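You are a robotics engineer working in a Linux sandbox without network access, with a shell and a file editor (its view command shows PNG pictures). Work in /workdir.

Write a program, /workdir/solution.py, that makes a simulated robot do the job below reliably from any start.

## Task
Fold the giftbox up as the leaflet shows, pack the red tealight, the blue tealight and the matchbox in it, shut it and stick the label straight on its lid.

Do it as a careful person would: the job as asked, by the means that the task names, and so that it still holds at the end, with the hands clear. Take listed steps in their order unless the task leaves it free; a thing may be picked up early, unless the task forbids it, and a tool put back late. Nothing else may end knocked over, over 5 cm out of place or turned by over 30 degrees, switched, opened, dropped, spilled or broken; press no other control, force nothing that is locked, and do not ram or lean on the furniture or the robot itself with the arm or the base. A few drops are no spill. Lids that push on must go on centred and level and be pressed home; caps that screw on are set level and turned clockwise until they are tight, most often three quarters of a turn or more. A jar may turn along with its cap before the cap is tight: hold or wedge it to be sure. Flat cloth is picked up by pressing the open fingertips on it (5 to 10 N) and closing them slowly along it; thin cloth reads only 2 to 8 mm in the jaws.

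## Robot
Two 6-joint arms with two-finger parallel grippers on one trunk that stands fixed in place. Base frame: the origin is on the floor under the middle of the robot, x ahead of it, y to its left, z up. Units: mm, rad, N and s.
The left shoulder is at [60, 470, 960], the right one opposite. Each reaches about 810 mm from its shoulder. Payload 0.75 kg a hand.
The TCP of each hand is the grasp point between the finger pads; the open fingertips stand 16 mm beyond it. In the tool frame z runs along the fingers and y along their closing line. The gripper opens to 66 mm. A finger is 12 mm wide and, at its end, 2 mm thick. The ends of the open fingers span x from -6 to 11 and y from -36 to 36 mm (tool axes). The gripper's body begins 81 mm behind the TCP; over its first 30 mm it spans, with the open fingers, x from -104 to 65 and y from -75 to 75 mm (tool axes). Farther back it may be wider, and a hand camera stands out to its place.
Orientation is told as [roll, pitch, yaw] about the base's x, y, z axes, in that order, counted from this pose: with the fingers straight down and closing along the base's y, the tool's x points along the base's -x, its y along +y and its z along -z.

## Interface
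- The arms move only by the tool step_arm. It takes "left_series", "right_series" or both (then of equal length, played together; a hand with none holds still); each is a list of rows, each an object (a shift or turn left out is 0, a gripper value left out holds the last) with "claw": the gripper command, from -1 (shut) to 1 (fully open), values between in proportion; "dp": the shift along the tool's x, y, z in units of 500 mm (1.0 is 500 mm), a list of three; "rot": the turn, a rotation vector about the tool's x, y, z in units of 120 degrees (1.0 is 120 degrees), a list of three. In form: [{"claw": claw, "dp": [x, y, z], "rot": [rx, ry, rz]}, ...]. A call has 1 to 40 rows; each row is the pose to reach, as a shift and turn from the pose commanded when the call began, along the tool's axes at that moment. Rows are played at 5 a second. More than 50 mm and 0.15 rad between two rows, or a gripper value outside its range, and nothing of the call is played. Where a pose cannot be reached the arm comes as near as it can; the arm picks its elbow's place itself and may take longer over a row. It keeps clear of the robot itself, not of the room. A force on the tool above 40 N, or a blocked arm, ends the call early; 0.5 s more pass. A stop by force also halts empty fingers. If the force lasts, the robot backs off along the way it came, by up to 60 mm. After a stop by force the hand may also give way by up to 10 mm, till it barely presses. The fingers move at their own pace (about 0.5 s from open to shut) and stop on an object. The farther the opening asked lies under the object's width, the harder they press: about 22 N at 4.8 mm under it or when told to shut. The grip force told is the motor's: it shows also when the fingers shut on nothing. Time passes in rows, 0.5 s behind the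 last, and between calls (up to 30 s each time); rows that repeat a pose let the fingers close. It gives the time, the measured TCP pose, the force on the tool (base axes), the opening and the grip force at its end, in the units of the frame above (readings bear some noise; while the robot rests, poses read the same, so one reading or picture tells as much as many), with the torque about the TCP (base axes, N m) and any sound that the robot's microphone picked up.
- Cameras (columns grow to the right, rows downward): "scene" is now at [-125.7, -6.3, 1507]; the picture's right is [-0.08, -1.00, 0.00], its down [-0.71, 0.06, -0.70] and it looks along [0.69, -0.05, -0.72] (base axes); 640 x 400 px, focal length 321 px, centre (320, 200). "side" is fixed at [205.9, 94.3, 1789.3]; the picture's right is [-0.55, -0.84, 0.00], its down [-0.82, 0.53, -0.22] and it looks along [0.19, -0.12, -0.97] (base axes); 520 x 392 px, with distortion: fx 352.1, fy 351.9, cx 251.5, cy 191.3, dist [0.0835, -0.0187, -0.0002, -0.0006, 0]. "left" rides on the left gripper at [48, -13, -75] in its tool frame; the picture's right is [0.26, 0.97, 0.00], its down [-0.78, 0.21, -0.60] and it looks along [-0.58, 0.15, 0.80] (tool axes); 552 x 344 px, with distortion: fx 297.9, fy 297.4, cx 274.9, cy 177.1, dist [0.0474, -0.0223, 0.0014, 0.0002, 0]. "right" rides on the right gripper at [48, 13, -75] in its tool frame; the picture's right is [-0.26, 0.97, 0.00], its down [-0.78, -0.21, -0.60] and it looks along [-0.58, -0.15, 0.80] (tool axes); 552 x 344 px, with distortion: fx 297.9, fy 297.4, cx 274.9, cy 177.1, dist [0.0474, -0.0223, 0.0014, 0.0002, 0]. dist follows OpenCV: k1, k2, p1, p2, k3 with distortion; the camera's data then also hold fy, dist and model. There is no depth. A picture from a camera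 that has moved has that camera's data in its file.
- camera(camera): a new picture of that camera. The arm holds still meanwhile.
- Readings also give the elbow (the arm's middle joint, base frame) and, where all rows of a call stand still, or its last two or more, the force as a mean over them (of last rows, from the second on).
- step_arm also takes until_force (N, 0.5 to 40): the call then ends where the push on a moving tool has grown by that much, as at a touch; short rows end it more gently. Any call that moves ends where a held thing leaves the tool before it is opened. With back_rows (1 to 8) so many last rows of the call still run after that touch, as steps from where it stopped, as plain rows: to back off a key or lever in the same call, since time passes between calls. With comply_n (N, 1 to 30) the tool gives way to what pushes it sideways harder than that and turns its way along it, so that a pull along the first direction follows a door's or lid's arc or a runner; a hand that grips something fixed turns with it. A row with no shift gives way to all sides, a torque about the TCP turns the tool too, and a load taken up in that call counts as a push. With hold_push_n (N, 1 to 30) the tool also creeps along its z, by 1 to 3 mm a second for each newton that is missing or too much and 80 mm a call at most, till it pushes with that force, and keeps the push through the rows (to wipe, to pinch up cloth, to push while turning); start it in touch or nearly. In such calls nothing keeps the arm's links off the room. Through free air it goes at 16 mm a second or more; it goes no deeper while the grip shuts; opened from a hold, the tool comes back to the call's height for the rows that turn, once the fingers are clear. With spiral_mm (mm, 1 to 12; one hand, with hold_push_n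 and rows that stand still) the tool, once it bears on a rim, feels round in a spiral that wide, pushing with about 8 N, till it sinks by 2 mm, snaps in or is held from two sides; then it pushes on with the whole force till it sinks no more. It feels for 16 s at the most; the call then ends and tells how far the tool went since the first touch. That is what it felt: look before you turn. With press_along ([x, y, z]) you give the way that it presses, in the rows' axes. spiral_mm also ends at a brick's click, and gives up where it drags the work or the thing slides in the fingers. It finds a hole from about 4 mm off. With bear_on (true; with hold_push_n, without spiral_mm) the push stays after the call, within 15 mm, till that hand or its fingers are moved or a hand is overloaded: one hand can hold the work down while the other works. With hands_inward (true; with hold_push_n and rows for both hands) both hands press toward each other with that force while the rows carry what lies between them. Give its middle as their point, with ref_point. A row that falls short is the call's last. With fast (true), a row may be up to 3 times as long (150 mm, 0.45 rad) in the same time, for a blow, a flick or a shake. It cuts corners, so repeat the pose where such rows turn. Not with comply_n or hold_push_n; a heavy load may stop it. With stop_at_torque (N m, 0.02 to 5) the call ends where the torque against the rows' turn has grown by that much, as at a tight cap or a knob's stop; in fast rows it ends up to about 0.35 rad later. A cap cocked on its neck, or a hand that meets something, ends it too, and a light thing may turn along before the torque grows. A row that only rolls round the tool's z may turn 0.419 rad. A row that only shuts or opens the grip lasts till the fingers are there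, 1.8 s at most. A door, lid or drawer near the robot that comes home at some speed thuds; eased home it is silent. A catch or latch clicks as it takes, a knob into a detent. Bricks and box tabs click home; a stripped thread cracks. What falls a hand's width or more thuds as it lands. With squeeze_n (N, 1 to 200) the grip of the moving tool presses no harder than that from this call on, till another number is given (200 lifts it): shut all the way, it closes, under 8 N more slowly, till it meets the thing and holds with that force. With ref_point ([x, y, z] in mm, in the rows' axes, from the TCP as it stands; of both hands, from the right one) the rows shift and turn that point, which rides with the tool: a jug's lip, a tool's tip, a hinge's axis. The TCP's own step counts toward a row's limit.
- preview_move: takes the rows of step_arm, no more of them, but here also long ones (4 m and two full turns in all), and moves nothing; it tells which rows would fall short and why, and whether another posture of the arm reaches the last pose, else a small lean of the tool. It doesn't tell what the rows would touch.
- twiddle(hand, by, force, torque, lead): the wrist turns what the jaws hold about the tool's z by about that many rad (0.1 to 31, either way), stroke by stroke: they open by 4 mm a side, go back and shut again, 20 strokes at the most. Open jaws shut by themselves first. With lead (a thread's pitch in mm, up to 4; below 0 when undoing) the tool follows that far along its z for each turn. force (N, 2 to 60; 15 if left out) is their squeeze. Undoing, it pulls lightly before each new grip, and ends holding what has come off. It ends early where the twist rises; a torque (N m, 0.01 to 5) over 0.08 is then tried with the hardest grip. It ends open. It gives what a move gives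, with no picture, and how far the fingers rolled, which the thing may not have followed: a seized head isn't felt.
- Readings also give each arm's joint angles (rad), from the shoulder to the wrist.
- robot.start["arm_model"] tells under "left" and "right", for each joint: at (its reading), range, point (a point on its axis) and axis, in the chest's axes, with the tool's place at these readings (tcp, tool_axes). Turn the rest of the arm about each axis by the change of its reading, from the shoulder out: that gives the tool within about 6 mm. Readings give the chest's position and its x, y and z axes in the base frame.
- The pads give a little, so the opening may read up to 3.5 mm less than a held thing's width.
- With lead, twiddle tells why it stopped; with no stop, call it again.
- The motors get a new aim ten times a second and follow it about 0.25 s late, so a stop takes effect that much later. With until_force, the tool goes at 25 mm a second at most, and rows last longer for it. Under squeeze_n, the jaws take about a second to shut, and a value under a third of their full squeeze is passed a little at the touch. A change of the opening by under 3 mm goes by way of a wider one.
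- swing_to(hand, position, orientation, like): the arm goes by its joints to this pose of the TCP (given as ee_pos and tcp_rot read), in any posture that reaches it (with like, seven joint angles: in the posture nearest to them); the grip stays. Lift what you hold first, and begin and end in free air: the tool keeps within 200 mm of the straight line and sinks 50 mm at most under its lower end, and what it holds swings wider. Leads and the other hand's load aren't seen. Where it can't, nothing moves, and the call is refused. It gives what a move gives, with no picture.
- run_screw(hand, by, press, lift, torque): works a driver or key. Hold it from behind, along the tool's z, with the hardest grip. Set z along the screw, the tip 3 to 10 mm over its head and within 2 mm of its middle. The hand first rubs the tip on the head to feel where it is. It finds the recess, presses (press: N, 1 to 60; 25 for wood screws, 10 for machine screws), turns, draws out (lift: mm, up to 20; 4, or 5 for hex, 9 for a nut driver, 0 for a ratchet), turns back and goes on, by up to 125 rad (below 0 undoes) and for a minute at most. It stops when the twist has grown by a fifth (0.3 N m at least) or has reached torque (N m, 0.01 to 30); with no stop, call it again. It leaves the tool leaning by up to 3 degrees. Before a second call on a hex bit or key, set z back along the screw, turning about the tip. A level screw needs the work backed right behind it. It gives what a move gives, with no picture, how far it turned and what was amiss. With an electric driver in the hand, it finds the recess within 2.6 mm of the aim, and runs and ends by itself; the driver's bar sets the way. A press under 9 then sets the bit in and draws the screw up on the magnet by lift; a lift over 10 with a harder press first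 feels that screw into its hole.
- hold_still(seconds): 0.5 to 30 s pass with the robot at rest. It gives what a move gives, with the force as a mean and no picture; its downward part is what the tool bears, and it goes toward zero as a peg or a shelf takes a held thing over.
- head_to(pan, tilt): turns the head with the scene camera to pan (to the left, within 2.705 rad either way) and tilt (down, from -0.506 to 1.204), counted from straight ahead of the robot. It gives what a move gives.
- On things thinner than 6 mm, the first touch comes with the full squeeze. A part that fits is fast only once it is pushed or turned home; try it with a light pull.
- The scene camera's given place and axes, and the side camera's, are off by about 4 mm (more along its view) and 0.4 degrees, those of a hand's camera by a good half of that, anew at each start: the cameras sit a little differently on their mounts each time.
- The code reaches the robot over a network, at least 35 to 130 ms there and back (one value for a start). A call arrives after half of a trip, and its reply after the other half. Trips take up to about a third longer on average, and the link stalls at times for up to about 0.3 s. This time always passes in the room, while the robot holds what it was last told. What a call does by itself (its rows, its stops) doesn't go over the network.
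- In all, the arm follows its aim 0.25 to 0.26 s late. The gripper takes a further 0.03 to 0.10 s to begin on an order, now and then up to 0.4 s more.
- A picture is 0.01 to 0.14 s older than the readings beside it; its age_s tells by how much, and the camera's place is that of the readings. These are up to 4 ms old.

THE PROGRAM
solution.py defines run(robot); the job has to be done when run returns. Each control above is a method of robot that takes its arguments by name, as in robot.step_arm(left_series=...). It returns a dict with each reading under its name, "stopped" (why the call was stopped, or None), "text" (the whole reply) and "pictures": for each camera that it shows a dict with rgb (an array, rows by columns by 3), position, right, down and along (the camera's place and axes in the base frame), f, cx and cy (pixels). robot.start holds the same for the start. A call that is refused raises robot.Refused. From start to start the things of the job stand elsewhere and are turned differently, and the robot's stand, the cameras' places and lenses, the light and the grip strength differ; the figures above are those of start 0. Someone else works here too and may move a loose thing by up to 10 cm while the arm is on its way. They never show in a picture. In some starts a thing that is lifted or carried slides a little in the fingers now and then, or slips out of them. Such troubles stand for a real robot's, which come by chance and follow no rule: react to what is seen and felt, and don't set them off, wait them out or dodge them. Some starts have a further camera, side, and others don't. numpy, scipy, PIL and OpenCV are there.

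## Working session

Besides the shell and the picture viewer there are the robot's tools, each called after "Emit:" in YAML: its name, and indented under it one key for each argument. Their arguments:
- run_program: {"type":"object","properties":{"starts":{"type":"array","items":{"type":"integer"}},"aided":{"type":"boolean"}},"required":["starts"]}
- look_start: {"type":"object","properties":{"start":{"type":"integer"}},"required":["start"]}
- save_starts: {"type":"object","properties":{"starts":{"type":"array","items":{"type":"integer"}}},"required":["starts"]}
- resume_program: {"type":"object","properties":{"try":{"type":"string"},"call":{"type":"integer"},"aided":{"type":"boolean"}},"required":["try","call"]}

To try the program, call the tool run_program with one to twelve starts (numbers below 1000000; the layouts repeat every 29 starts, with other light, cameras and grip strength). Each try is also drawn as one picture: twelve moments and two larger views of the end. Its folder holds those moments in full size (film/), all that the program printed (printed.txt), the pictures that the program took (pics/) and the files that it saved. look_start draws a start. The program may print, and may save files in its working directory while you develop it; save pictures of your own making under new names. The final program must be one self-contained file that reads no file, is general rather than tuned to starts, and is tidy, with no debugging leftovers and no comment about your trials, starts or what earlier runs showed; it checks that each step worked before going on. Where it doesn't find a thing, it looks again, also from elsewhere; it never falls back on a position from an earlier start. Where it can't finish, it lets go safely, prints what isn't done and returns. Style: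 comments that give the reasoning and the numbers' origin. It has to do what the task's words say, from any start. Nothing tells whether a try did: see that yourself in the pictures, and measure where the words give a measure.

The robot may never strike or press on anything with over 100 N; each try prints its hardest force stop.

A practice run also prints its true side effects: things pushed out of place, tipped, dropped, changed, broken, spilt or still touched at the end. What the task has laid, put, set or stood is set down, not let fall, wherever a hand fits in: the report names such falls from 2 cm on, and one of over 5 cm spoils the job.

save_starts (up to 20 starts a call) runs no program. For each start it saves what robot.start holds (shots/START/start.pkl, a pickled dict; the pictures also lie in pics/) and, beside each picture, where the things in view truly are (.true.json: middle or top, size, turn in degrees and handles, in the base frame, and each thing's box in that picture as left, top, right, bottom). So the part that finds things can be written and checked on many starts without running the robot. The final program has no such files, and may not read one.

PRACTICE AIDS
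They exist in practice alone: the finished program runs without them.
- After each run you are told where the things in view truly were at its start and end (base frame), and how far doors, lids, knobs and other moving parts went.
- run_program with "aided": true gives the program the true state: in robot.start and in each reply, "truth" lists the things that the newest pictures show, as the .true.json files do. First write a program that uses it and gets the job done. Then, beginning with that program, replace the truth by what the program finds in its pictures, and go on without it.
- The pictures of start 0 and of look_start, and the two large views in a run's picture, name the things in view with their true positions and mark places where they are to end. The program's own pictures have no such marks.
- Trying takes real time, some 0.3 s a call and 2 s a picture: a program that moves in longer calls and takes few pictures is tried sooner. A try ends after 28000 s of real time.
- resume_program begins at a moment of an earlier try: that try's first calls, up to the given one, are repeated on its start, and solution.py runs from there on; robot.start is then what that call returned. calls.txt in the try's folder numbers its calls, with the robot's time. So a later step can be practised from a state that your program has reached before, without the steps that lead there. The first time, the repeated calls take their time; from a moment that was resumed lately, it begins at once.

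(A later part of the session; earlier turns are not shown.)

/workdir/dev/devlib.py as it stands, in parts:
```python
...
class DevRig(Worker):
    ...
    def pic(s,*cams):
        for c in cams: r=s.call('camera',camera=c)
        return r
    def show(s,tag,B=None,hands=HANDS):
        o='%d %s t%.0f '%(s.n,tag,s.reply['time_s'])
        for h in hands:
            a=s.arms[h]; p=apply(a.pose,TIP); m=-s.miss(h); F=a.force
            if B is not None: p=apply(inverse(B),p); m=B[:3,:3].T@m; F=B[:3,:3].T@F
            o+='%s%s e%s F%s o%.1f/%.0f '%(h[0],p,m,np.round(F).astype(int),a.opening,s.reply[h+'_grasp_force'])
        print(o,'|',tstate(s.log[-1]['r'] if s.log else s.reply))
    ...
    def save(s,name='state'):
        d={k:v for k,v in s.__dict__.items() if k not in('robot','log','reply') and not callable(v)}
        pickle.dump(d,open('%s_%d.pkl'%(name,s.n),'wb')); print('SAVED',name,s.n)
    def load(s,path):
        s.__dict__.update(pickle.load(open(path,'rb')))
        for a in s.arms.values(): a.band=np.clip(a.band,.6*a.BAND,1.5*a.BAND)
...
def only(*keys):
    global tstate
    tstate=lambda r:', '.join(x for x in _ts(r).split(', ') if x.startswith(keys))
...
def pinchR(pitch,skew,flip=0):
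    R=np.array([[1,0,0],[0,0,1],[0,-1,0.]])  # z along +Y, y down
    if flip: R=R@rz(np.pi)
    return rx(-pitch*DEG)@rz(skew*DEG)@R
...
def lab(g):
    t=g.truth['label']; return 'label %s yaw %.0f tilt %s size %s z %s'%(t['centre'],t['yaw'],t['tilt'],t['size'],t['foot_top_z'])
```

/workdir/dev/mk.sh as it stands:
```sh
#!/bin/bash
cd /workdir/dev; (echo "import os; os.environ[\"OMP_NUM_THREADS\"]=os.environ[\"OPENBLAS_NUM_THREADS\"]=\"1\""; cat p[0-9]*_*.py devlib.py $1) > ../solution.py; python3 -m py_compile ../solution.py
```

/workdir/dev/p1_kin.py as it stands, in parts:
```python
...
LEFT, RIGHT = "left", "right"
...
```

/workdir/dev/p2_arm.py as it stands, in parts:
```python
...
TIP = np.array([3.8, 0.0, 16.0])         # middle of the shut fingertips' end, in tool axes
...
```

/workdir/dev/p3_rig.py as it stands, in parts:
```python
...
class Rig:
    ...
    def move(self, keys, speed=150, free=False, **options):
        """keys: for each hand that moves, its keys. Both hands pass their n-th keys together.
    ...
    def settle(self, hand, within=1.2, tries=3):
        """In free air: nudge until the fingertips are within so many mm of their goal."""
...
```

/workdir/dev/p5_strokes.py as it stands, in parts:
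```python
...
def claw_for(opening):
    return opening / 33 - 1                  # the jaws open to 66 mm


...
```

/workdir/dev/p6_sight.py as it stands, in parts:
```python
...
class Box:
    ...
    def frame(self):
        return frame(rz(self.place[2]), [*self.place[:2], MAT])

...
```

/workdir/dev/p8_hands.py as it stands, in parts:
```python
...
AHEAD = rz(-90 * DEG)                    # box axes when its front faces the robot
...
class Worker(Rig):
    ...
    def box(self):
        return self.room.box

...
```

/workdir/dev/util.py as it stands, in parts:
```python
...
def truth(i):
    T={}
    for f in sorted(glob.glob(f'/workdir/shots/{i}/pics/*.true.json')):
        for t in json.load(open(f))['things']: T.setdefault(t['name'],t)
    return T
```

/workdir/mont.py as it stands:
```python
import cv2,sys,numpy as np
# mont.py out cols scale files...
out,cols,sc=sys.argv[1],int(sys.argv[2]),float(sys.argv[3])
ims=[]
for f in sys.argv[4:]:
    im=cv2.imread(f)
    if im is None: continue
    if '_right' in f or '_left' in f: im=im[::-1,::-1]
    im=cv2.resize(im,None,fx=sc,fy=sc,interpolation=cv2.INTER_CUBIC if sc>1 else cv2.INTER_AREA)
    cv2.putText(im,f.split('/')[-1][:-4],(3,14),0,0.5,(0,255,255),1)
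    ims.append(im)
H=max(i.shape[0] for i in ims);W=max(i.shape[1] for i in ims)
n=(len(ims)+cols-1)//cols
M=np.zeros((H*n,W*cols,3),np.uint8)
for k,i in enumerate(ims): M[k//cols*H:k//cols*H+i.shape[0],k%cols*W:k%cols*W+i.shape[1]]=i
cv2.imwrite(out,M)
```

Emit:
resume_program:
  try: "055_start13"
  call: 50
  aided: true

```text
start 13: the program ran to its end; ended at 90 s after 12 calls; force stops 0; side effects: giftbox label is still touched; picture: runs/059_start13/film.png
truly, at the start (base frame, mm): giftbox middle [386.0, -19.0, 749.0], turned -90.0 degrees; red tealight middle [321.0, 325.0, 759.0], turned -3.0 degrees; giftbox inside top [390.0, -19.0, 750.0], turned -90.0 degrees; blue tealight middle [585.0, 296.0, 759.0], turned 100.0 degrees; matchbox middle [468.0, 309.0, 756.0], turned -104.0 degrees; label middle [441.0, -324.0, 823.0], turned -90.0 degrees; giftbox front wall middle [317.0, -19.0, 749.0], turned to 0.0 degrees (shut 90.0, open 0.0); giftbox right front ear middle [319.0, -152.0, 749.0], turned to -0.0 degrees (shut 90.0, open 0.0); giftbox right outer wall middle [387.0, -159.0, 749.0], turned to 0.0 degrees (shut 90.0, open 0.0); giftbox left inner wall middle [386.0, 171.0, 749.0], turned to -0.0 degrees (shut 90.0, open 0.0); giftbox right wall top middle [387.0, -185.0, 749.0], turned to -0.0 degrees (shut 90.0, open 0.0); giftbox left wall top middle [386.0, 146.0, 749.0], turned to -0.0 degrees (shut 90.0, open 0.0); giftbox right inner wall middle [387.0, -210.0, 749.0], turned to -0.0 degrees (shut 90.0, open 0.0); giftbox left outer wall middle [386.0, 120.0, 749.0], turned to 0.0 degrees (shut 90.0, open 0.0); giftbox back wall middle [456.0, -19.0, 749.0], turned to -0.0 degrees (shut 90.0, open 0.0);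 giftbox right back ear middle [454.0, -152.0, 749.0], turned to 0.0 degrees (shut 90.0, open 0.0)
truly, at the end (base frame, mm): giftbox middle [386.0, -19.0, 749.0], turned -90.0 degrees; red tealight middle [321.0, 325.0, 759.0], turned -3.0 degrees; giftbox inside top [390.0, -19.0, 750.0], turned -90.0 degrees; blue tealight middle [585.0, 296.0, 759.0], turned 100.0 degrees; matchbox middle [468.0, 309.0, 756.0], turned -104.0 degrees; label middle [440.0, -324.0, 831.0], turned -90.0 degrees; label feeder middle [492.0, -324.0, 786.0], turned -90.0 degrees; giftbox right outer wall middle [387.0, -159.0, 749.0], turned to -0.0 degrees (shut 90.0, open 0.0); giftbox right wall top middle [387.0, -185.0, 749.0], turned to 0.0 degrees (shut 90.0, open 0.0); giftbox right back ear middle [454.0, -152.0, 749.0], turned to 0.0 degrees (shut 90.0, open 0.0); giftbox right inner wall middle [387.0, -210.0, 749.0], turned to 0.0 degrees (shut 90.0, open 0.0); giftbox right front ear middle [319.0, -152.0, 749.0], turned to -0.0 degrees (shut 90.0, open 0.0); giftbox right lid wing middle [526.0, -143.0, 749.0], turned to 0.0 degrees (shut 90.0, open 0.0); giftbox back wall middle [456.0, -19.0, 749.0], turned to -0.0 degrees (shut 90.0, open 0.0); green project board middle [451.0, -19.0, 744.0], turned -90.0 degrees; giftbox front wall middle [317.0, -19.0, 749.0], turned to 0.0 degrees (shut 90.0, open 0.0)
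truly, parts that move: giftbox front wall turns from 90 (shut) to 0 (open) degrees: 0 at the start, 0 to 0 on the way, 0 at the end; giftbox right front ear turns from 90 (shut) to 0 (open) degrees: -0 at the start, -0 to -0 on the way, -0 at the end; giftbox right outer wall turns from 90 (shut) to 0 (open) degrees: 0 at the start, 0 to 0 on the way, -0 at the end; giftbox left inner wall turns from 90 (shut) to 0 (open) degrees: -0 at the start, -0 to -0 on the way, -0 at the end; giftbox right wall top turns from 90 (shut) to 0 (open) degrees: -0 at the start, -0 to -0 on the way, 0 at the end; giftbox left wall top turns from 90 (shut) to 0 (open) degrees: -0 at the start, -0 to -0 on the way, -0 at the end; giftbox right inner wall turns from 90 (shut) to 0 (open) degrees: -0 at the start, -0 to -0 on the way, 0 at the end; giftbox left outer wall turns from 90 (shut) to 0 (open) degrees: 0 at the start, 0 to 0 on the way, 0 at the end
52 t 0 t82 r[ 28.4 -17.8   4.1] e[ 0.4 -1.   1.3] F[-2 -2 -2] o24.4/0  | 
label [441.0, -324.0, 824.0] yaw -90 tilt 0 size [75.0, 62.0, 0.0] z [823.0, 825.0]
53 t 20 t84 r[ 28.2 -15.6  11.7] e[ 0.2 -0.   1.9] F[ 1 -1 -3] o24.0/0  | 
label [441.0, -324.0, 828.0] yaw -90 tilt 0 size [75.0, 62.0, 0.0] z [823.0, 833.0]
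54 t 40 t84 r[ 28.8 -11.   17.8] e[0.8 1.  1.7] F[ 0 -1 -4] o23.7/0  | 
label [441.0, -324.0, 831.0] yaw -90 tilt 0 size [75.0, 62.0, 0.0] z [823.0, 840.0]
57 pinch t88 r[ 30.7 -20.6   8.8] e[ 2.7 -1.3 -2.1] F[0 2 2] o0.0/30  | 
label [441.0, -324.0, 831.0] yaw -90 tilt 0 size [75.0, 62.0, 0.0] z [823.0, 838.0]
SAVED state 58
59 r 3 t89 r[ 30.7 -20.3   9.4] e[ 2.8 -1.  -4.5] F[  0   6 -13] o0.0/30  | 
label [441.0, -324.0, 831.0] yaw -90 tilt 0 size [75.0, 62.0, 0.0] z [823.0, 839.0] [493.0, -324.0, 785.0]
60 r 7 t90 r[ 30.5 -21.7  10.2] e[ 3.2 -2.4 -7.7] F[ -2   7 -18] o0.0/30  | 
label [440.0, -324.0, 831.0] yaw -90 tilt 0 size [75.0, 62.0, 0.0] z [823.0, 840.0] [492.0, -324.0, 786.0]
SAVED state 62
```

```bash
cd /workdir; python3 mont.py pics/a.png 3 1 runs/059_start13/pics/*.png
```

```text
(no output)
```

View /workdir/pics/a.png

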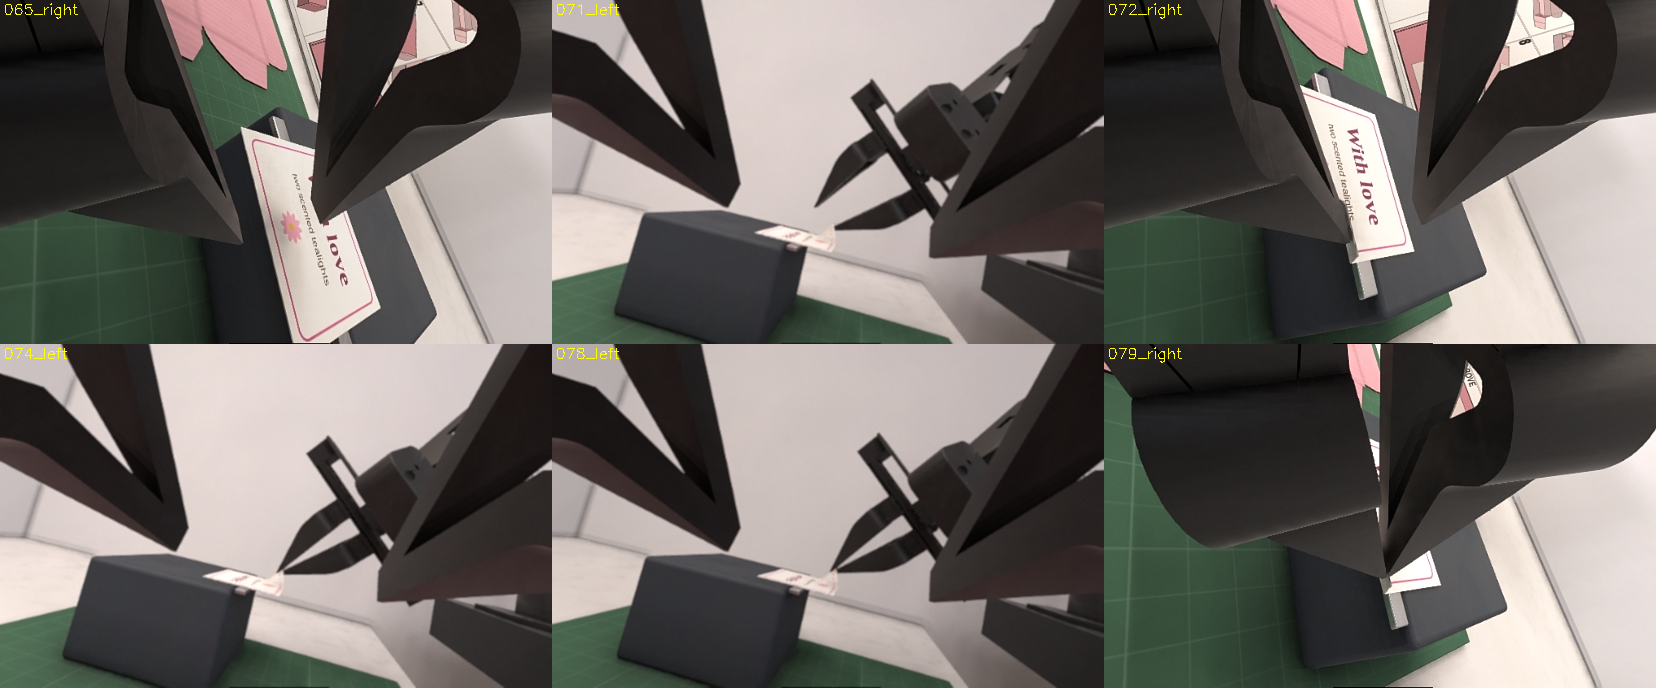

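```bash
cd /workdir/dev; cat > e42.py <<'E'
def run(robot):
    g=DevRig(robot); g.load('/workdir/runs/055_start13/state_50.pkl'); only('zz')
    off=g.box.place[:2]-[386.4,-19]
    L=frame(AHEAD,(441+off[0],-324+off[1],823)); a=g.arms[RIGHT]
    def K(y,z,o,p=8,k=-35,x=0,f=(0,0,0)):
        R=pinchR(p,k); return (L@frame(R,np.array([x,y,z])-R@TIP),claw_for(o),L[:3,:3]@np.array(f,float))
    g.move({RIGHT:[K(-50,0,26,45,-15),K(-50,0,26,25,-30),K(-45,0,26)]},speed=100,free=True); g.settle(RIGHT)
    g.move({RIGHT:[K(-13.5,1,26)]},speed=30,free=True); g.settle(RIGHT); g.show('in',L,[RIGHT]); g.pic('left','right'); g.save()
    g.move({RIGHT:[K(-13.5,1,o) for o in(20,16,12,8,4,0,0,0,0,0,0,0)]},speed=20); g.show('pinch',L,[RIGHT]); print(lab(g)); g.pic('left'); g.save()
    for f in((0,-5,0),(0,-10,0),(0,-14,0),(0,0,0),(0,-3,5),(0,-3,10),(0,0,0),(10,0,0),(-10,0,0),(0,0,0),(0,0,-10),(0,0,-20)):
        g.move({RIGHT:[K(-13.5,1,0,f=f)]*8}); g.show(str(f),L,[RIGHT]); print(lab(g),g.truth.get('label feeder',{}).get('centre'))
    g.pic('left','right'); g.save()
E
./mk.sh e42.py
```

```text
(no output)
```

Emit:
resume_program:
  try: "055_start13"
  call: 50
  aided: true

```text
start 13: the program ran to its end; ended at 115 s after 22 calls; force stops 0; side effects: giftbox label is still touched; picture: runs/060_start13/film.png
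truly, at the start (base frame, mm): giftbox middle [386.0, -19.0, 749.0], turned -90.0 degrees; red tealight middle [321.0, 325.0, 759.0], turned -3.0 degrees; giftbox inside top [390.0, -19.0, 750.0], turned -90.0 degrees; blue tealight middle [585.0, 296.0, 759.0], turned 100.0 degrees; matchbox middle [468.0, 309.0, 756.0], turned -104.0 degrees; label middle [441.0, -324.0, 823.0], turned -90.0 degrees; giftbox front wall middle [317.0, -19.0, 749.0], turned to 0.0 degrees (shut 90.0, open 0.0); giftbox right front ear middle [319.0, -152.0, 749.0], turned to -0.0 degrees (shut 90.0, open 0.0); giftbox right outer wall middle [387.0, -159.0, 749.0], turned to 0.0 degrees (shut 90.0, open 0.0); giftbox left inner wall middle [386.0, 171.0, 749.0], turned to -0.0 degrees (shut 90.0, open 0.0); giftbox right wall top middle [387.0, -185.0, 749.0], turned to -0.0 degrees (shut 90.0, open 0.0); giftbox left wall top middle [386.0, 146.0, 749.0], turned to -0.0 degrees (shut 90.0, open 0.0); giftbox right inner wall middle [387.0, -210.0, 749.0], turned to -0.0 degrees (shut 90.0, open 0.0); giftbox left outer wall middle [386.0, 120.0, 749.0], turned to 0.0 degrees (shut 90.0, open 0.0); giftbox back wall middle [456.0, -19.0, 749.0], turned to -0.0 degrees (shut 90.0, open 0.0); giftbox right back ear middle [454.0, -152.0, 749.0], turned to 0.0 degrees (shut 90.0, open 0.0)
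truly, at the end (base frame, mm): giftbox middle [386.0, -19.0, 749.0], turned -90.0 degrees; red tealight middle [321.0, 325.0, 759.0], turned -3.0 degrees; giftbox inside top [390.0, -19.0, 750.0], turned -90.0 degrees; blue tealight middle [585.0, 296.0, 759.0], turned 100.0 degrees; matchbox middle [468.0, 309.0, 756.0], turned -104.0 degrees; label middle [441.0, -324.0, 825.0], turned -90.0 degrees; label feeder middle [493.0, -324.0, 785.0], turned -90.0 degrees; giftbox right outer wall middle [387.0, -159.0, 749.0], turned to -0.0 degrees (shut 90.0, open 0.0); giftbox right wall top middle [387.0, -185.0, 749.0], turned to 0.0 degrees (shut 90.0, open 0.0); giftbox right back ear middle [454.0, -152.0, 749.0], turned to 0.0 degrees (shut 90.0, open 0.0); giftbox right inner wall middle [387.0, -210.0, 749.0], turned to 0.0 degrees (shut 90.0, open 0.0); giftbox right front ear middle [319.0, -152.0, 749.0], turned to -0.0 degrees (shut 90.0, open 0.0); giftbox right lid wing middle [526.0, -143.0, 749.0], turned to 0.0 degrees (shut 90.0, open 0.0); giftbox back wall middle [456.0, -19.0, 749.0], turned to -0.0 degrees (shut 90.0, open 0.0); green project board middle [451.0, -19.0, 744.0], turned -90.0 degrees; giftbox front wall middle [317.0, -19.0, 749.0], turned to 0.0 degrees (shut 90.0, open 0.0)
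truly, parts that move: giftbox front wall turns from 90 (shut) to 0 (open) degrees: 0 at the start, 0 to 0 on the way, 0 at the end; giftbox right front ear turns from 90 (shut) to 0 (open) degrees: -0 at the start, -0 to -0 on the way, -0 at the end; giftbox right outer wall turns from 90 (shut) to 0 (open) degrees: 0 at the start, 0 to 0 on the way, -0 at the end; giftbox left inner wall turns from 90 (shut) to 0 (open) degrees: -0 at the start, -0 to -0 on the way, -0 at the end; giftbox right wall top turns from 90 (shut) to 0 (open) degrees: -0 at the start, -0 to -0 on the way, 0 at the end; giftbox left wall top turns from 90 (shut) to 0 (open) degrees: -0 at the start, -0 to -0 on the way, -0 at the end; giftbox right inner wall turns from 90 (shut) to 0 (open) degrees: -0 at the start, -0 to -0 on the way, 0 at the end; giftbox left outer wall turns from 90 (shut) to 0 (open) degrees: 0 at the start, 0 to 0 on the way, 0 at the end
0.9] F[ 2 -2  3] o26.3/0  | 
SAVED state 56
57 pinch t88 r[  1.1 -14.4   0.5] e[ 1.1 -0.9 -0.5] F[-2  0 -1] o0.1/33  | 
label [441.0, -324.0, 825.0] yaw -90 tilt 0 size [75.0, 62.0, 0.0] z [823.0, 827.0]
SAVED state 58
59 (0, -5, 0) t91 r[  1.  -14.3   0.5] e[ 1.  -0.8 -0.5] F[ 3 -1  3] o0.1/33  | 
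label [441.0, -324.0, 825.0] yaw -90 tilt 0 size [75.0, 62.0, 0.0] z [823.0, 827.0] [493.0, -324.0, 785.0]
60 (0, -10, 0) t93 r[  1.1 -14.4   0.5] e[ 1.1 -0.9 -0.5] F[-2  5  0] o0.1/33  | 
label [441.0, -324.0, 825.0] yaw -90 tilt 0 size [75.0, 62.0, 0.0] z [823.0, 827.0] [493.0, -324.0, 785.0]
61 (0, -14, 0) t95 r[  1.  -14.6   0.5] e[ 1.  -1.1 -0.5] F[3 4 2] o0.1/34  | 
label [441.0, -324.0, 825.0] yaw -90 tilt 0 size [75.0, 62.0, 0.0] z [823.0, 827.0] [493.0, -324.0, 785.0]
62 (0, 0, 0) t97 r[  1.1 -14.5   0.5] e[ 1.1 -1.  -0.5] F[-3  0 -7] o0.1/33  | 
label [441.0, -324.0, 825.0] yaw -90 tilt 0 size [75.0, 62.0, 0.0] z [823.0, 827.0] [493.0, -324.0, 785.0]
63 (0, -3, 5) t99 r[  0.9 -14.4   0.5] e[ 0.9 -0.9 -0.5] F[ 4 -4  0] o0.1/33  | 
label [441.0, -324.0, 825.0] yaw -90 tilt 0 size [75.0, 62.0, 0.0] z [823.0, 827.0] [493.0, -324.0, 785.0]
64 (0, -3, 10) t102 r[  0.8 -14.4   0.6] e[ 0.8 -0.9 -0.4] F[ 4 -4  0] o0.1/33  | 
label [441.0, -324.0, 825.0] yaw -90 tilt 0 size [75.0, 62.0, 0.0] z [823.0, 827.0] [493.0, -324.0, 785.0]
65 (0, 0, 0) t104 r[  0.9 -14.3   0.5] e[ 0.9 -0.8 -0.5] F[-2  0  0] o0.1/33  | 
label [441.0, -324.0, 825.0] yaw -90 tilt 0 size [75.0, 62.0, 0.0] z [823.0, 827.0] [493.0, -324.0, 785.0]
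66 (10, 0, 0) t106 r[  1.4 -14.4   0.5] e[ 1.4 -0.9 -0.5] F[-10  -1   0] o0.1/33  | 
label [441.0, -324.0, 825.0] yaw -90 tilt 0 size [75.0, 62.0, 0.0] z [823.0, 827.0] [493.0, -324.0, 785.0]
67 (-10, 0, 0) t108 r[  0.9 -14.2   0.4] e[ 0.9 -0.7 -0.6] F[10 -6  1] o0.1/33  | 
label [441.0, -324.0, 825.0] yaw -90 tilt 0 size [75.0, 62.0, 0.0] z [823.0, 827.0] [493.0, -324.0, 785.0]
68 (0, 0, 0) t110 r[  1.  -14.1   0.5] e[ 1.  -0.6 -0.5] F[ 1 -4  2] o0.1/33  | 
label [441.0, -324.0, 825.0] yaw -90 tilt 0 size [75.0, 62.0, 0.0] z [823.0, 827.0] [493.0, -324.0, 785.0]
69 (0, 0, -10) t112 r[  1.1 -14.2   0.4] e[ 1.1 -0.7 -0.6] F[-4  1  1] o0.1/33  | 
label [441.0, -324.0, 825.0] yaw -90 tilt 0 size [75.0, 62.0, 0.0] z [823.0, 827.0] [493.0, -324.0, 785.0]
70 (0, 0, -20) t115 r[  1.1 -14.1   0.4] e[ 1.1 -0.6 -0.6] F[ 0 -1  3] o0.1/33  | 
label [441.0, -324.0, 825.0] yaw -90 tilt 0 size [75.0, 62.0, 0.0] z [823.0, 826.0] [493.0, -324.0, 785.0]
SAVED state 72
```

```bash
cd /workdir; head -6 runs/060_start13/printed.txt; python3 mont.py pics/a.png 3 1 runs/060_start13/pics/*.png
```

```text
54 in t85 r[  0.3 -13.7   0.1] e[ 0.3 -0.2 -0.9] F[ 2 -2  3] o26.3/0  | 
SAVED state 56
57 pinch t88 r[  1.1 -14.4   0.5] e[ 1.1 -0.9 -0.5] F[-2  0 -1] o0.1/33  | 
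label [441.0, -324.0, 825.0] yaw -90 tilt 0 size [75.0, 62.0, 0.0] z [823.0, 827.0]
SAVED state 58
59 (0, -5, 0) t91 r[  1.  -14.3   0.5] e[ 1.  -0.8 -0.5] F[ 3 -1  3] o0.1/33  | 
```

View /workdir/pics/a.png

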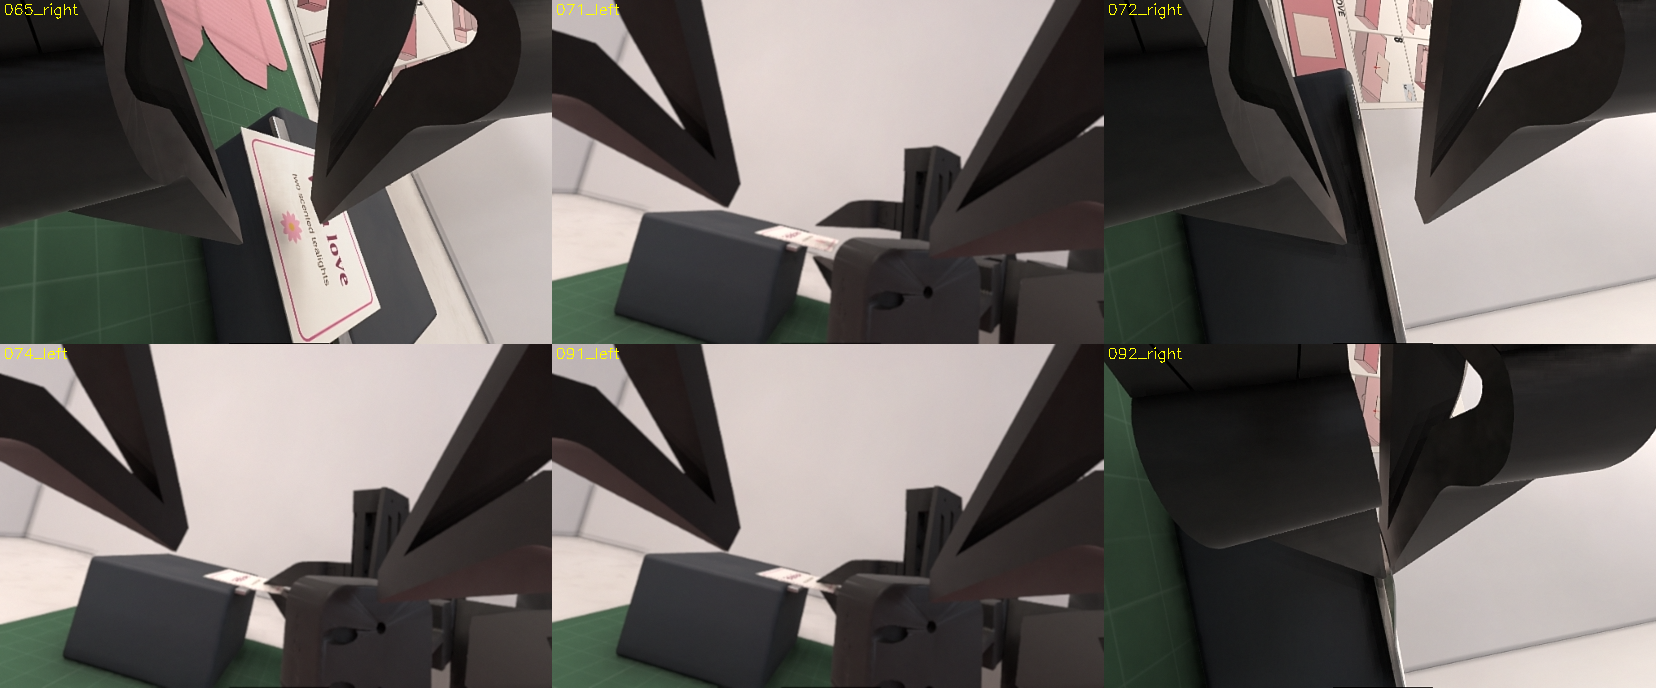

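```bash
cd /workdir; ls dev; wc -l dev/p*.py dev/devlib.py
```

```text
base0.py
cal4.pkl
cal4.py
design.py
devlib.py
e1.py
e10.py
e11.py
e12.py
e13.py
e14.py
e15.py
e16.py
e17.py
e18.py
e19.py
e2.py
e20.py
e21.py
e22.py
e23.py
e24.py
e25.py
e26.py
e27.py
e28.py
e29.py
e3.py
e30.py
e31.py
e32.py
e33.py
e34.py
e35.py
e36.py
e37.py
e38.py
e39.py
e4.py
e40.py
e41.py
e42.py
e5.py
e6.py
e7.py
e8.py
e9.py
f0.pkl
fit0.py
fit1.py
hull.py
idk.py
idn.py
lay.py
lib.py
mk.sh
o1.txt
o2.txt
p1_kin.py
p2_arm.py
p3_rig.py
p4_shapes.py
p5_strokes.py
p6_sight.py
p7_room.py
p8_hands.py
plan.py
rect.py
sv.py
t.py
t2.py
util.py
  125 dev/p1_kin.py
   97 dev/p2_arm.py
  115 dev/p3_rig.py
  110 dev/p4_shapes.py
   57 dev/p5_strokes.py
  270 dev/p6_sight.py
  117 dev/p7_room.py
  100 dev/p8_hands.py
  116 dev/plan.py
  244 dev/devlib.py
 1351 total
```

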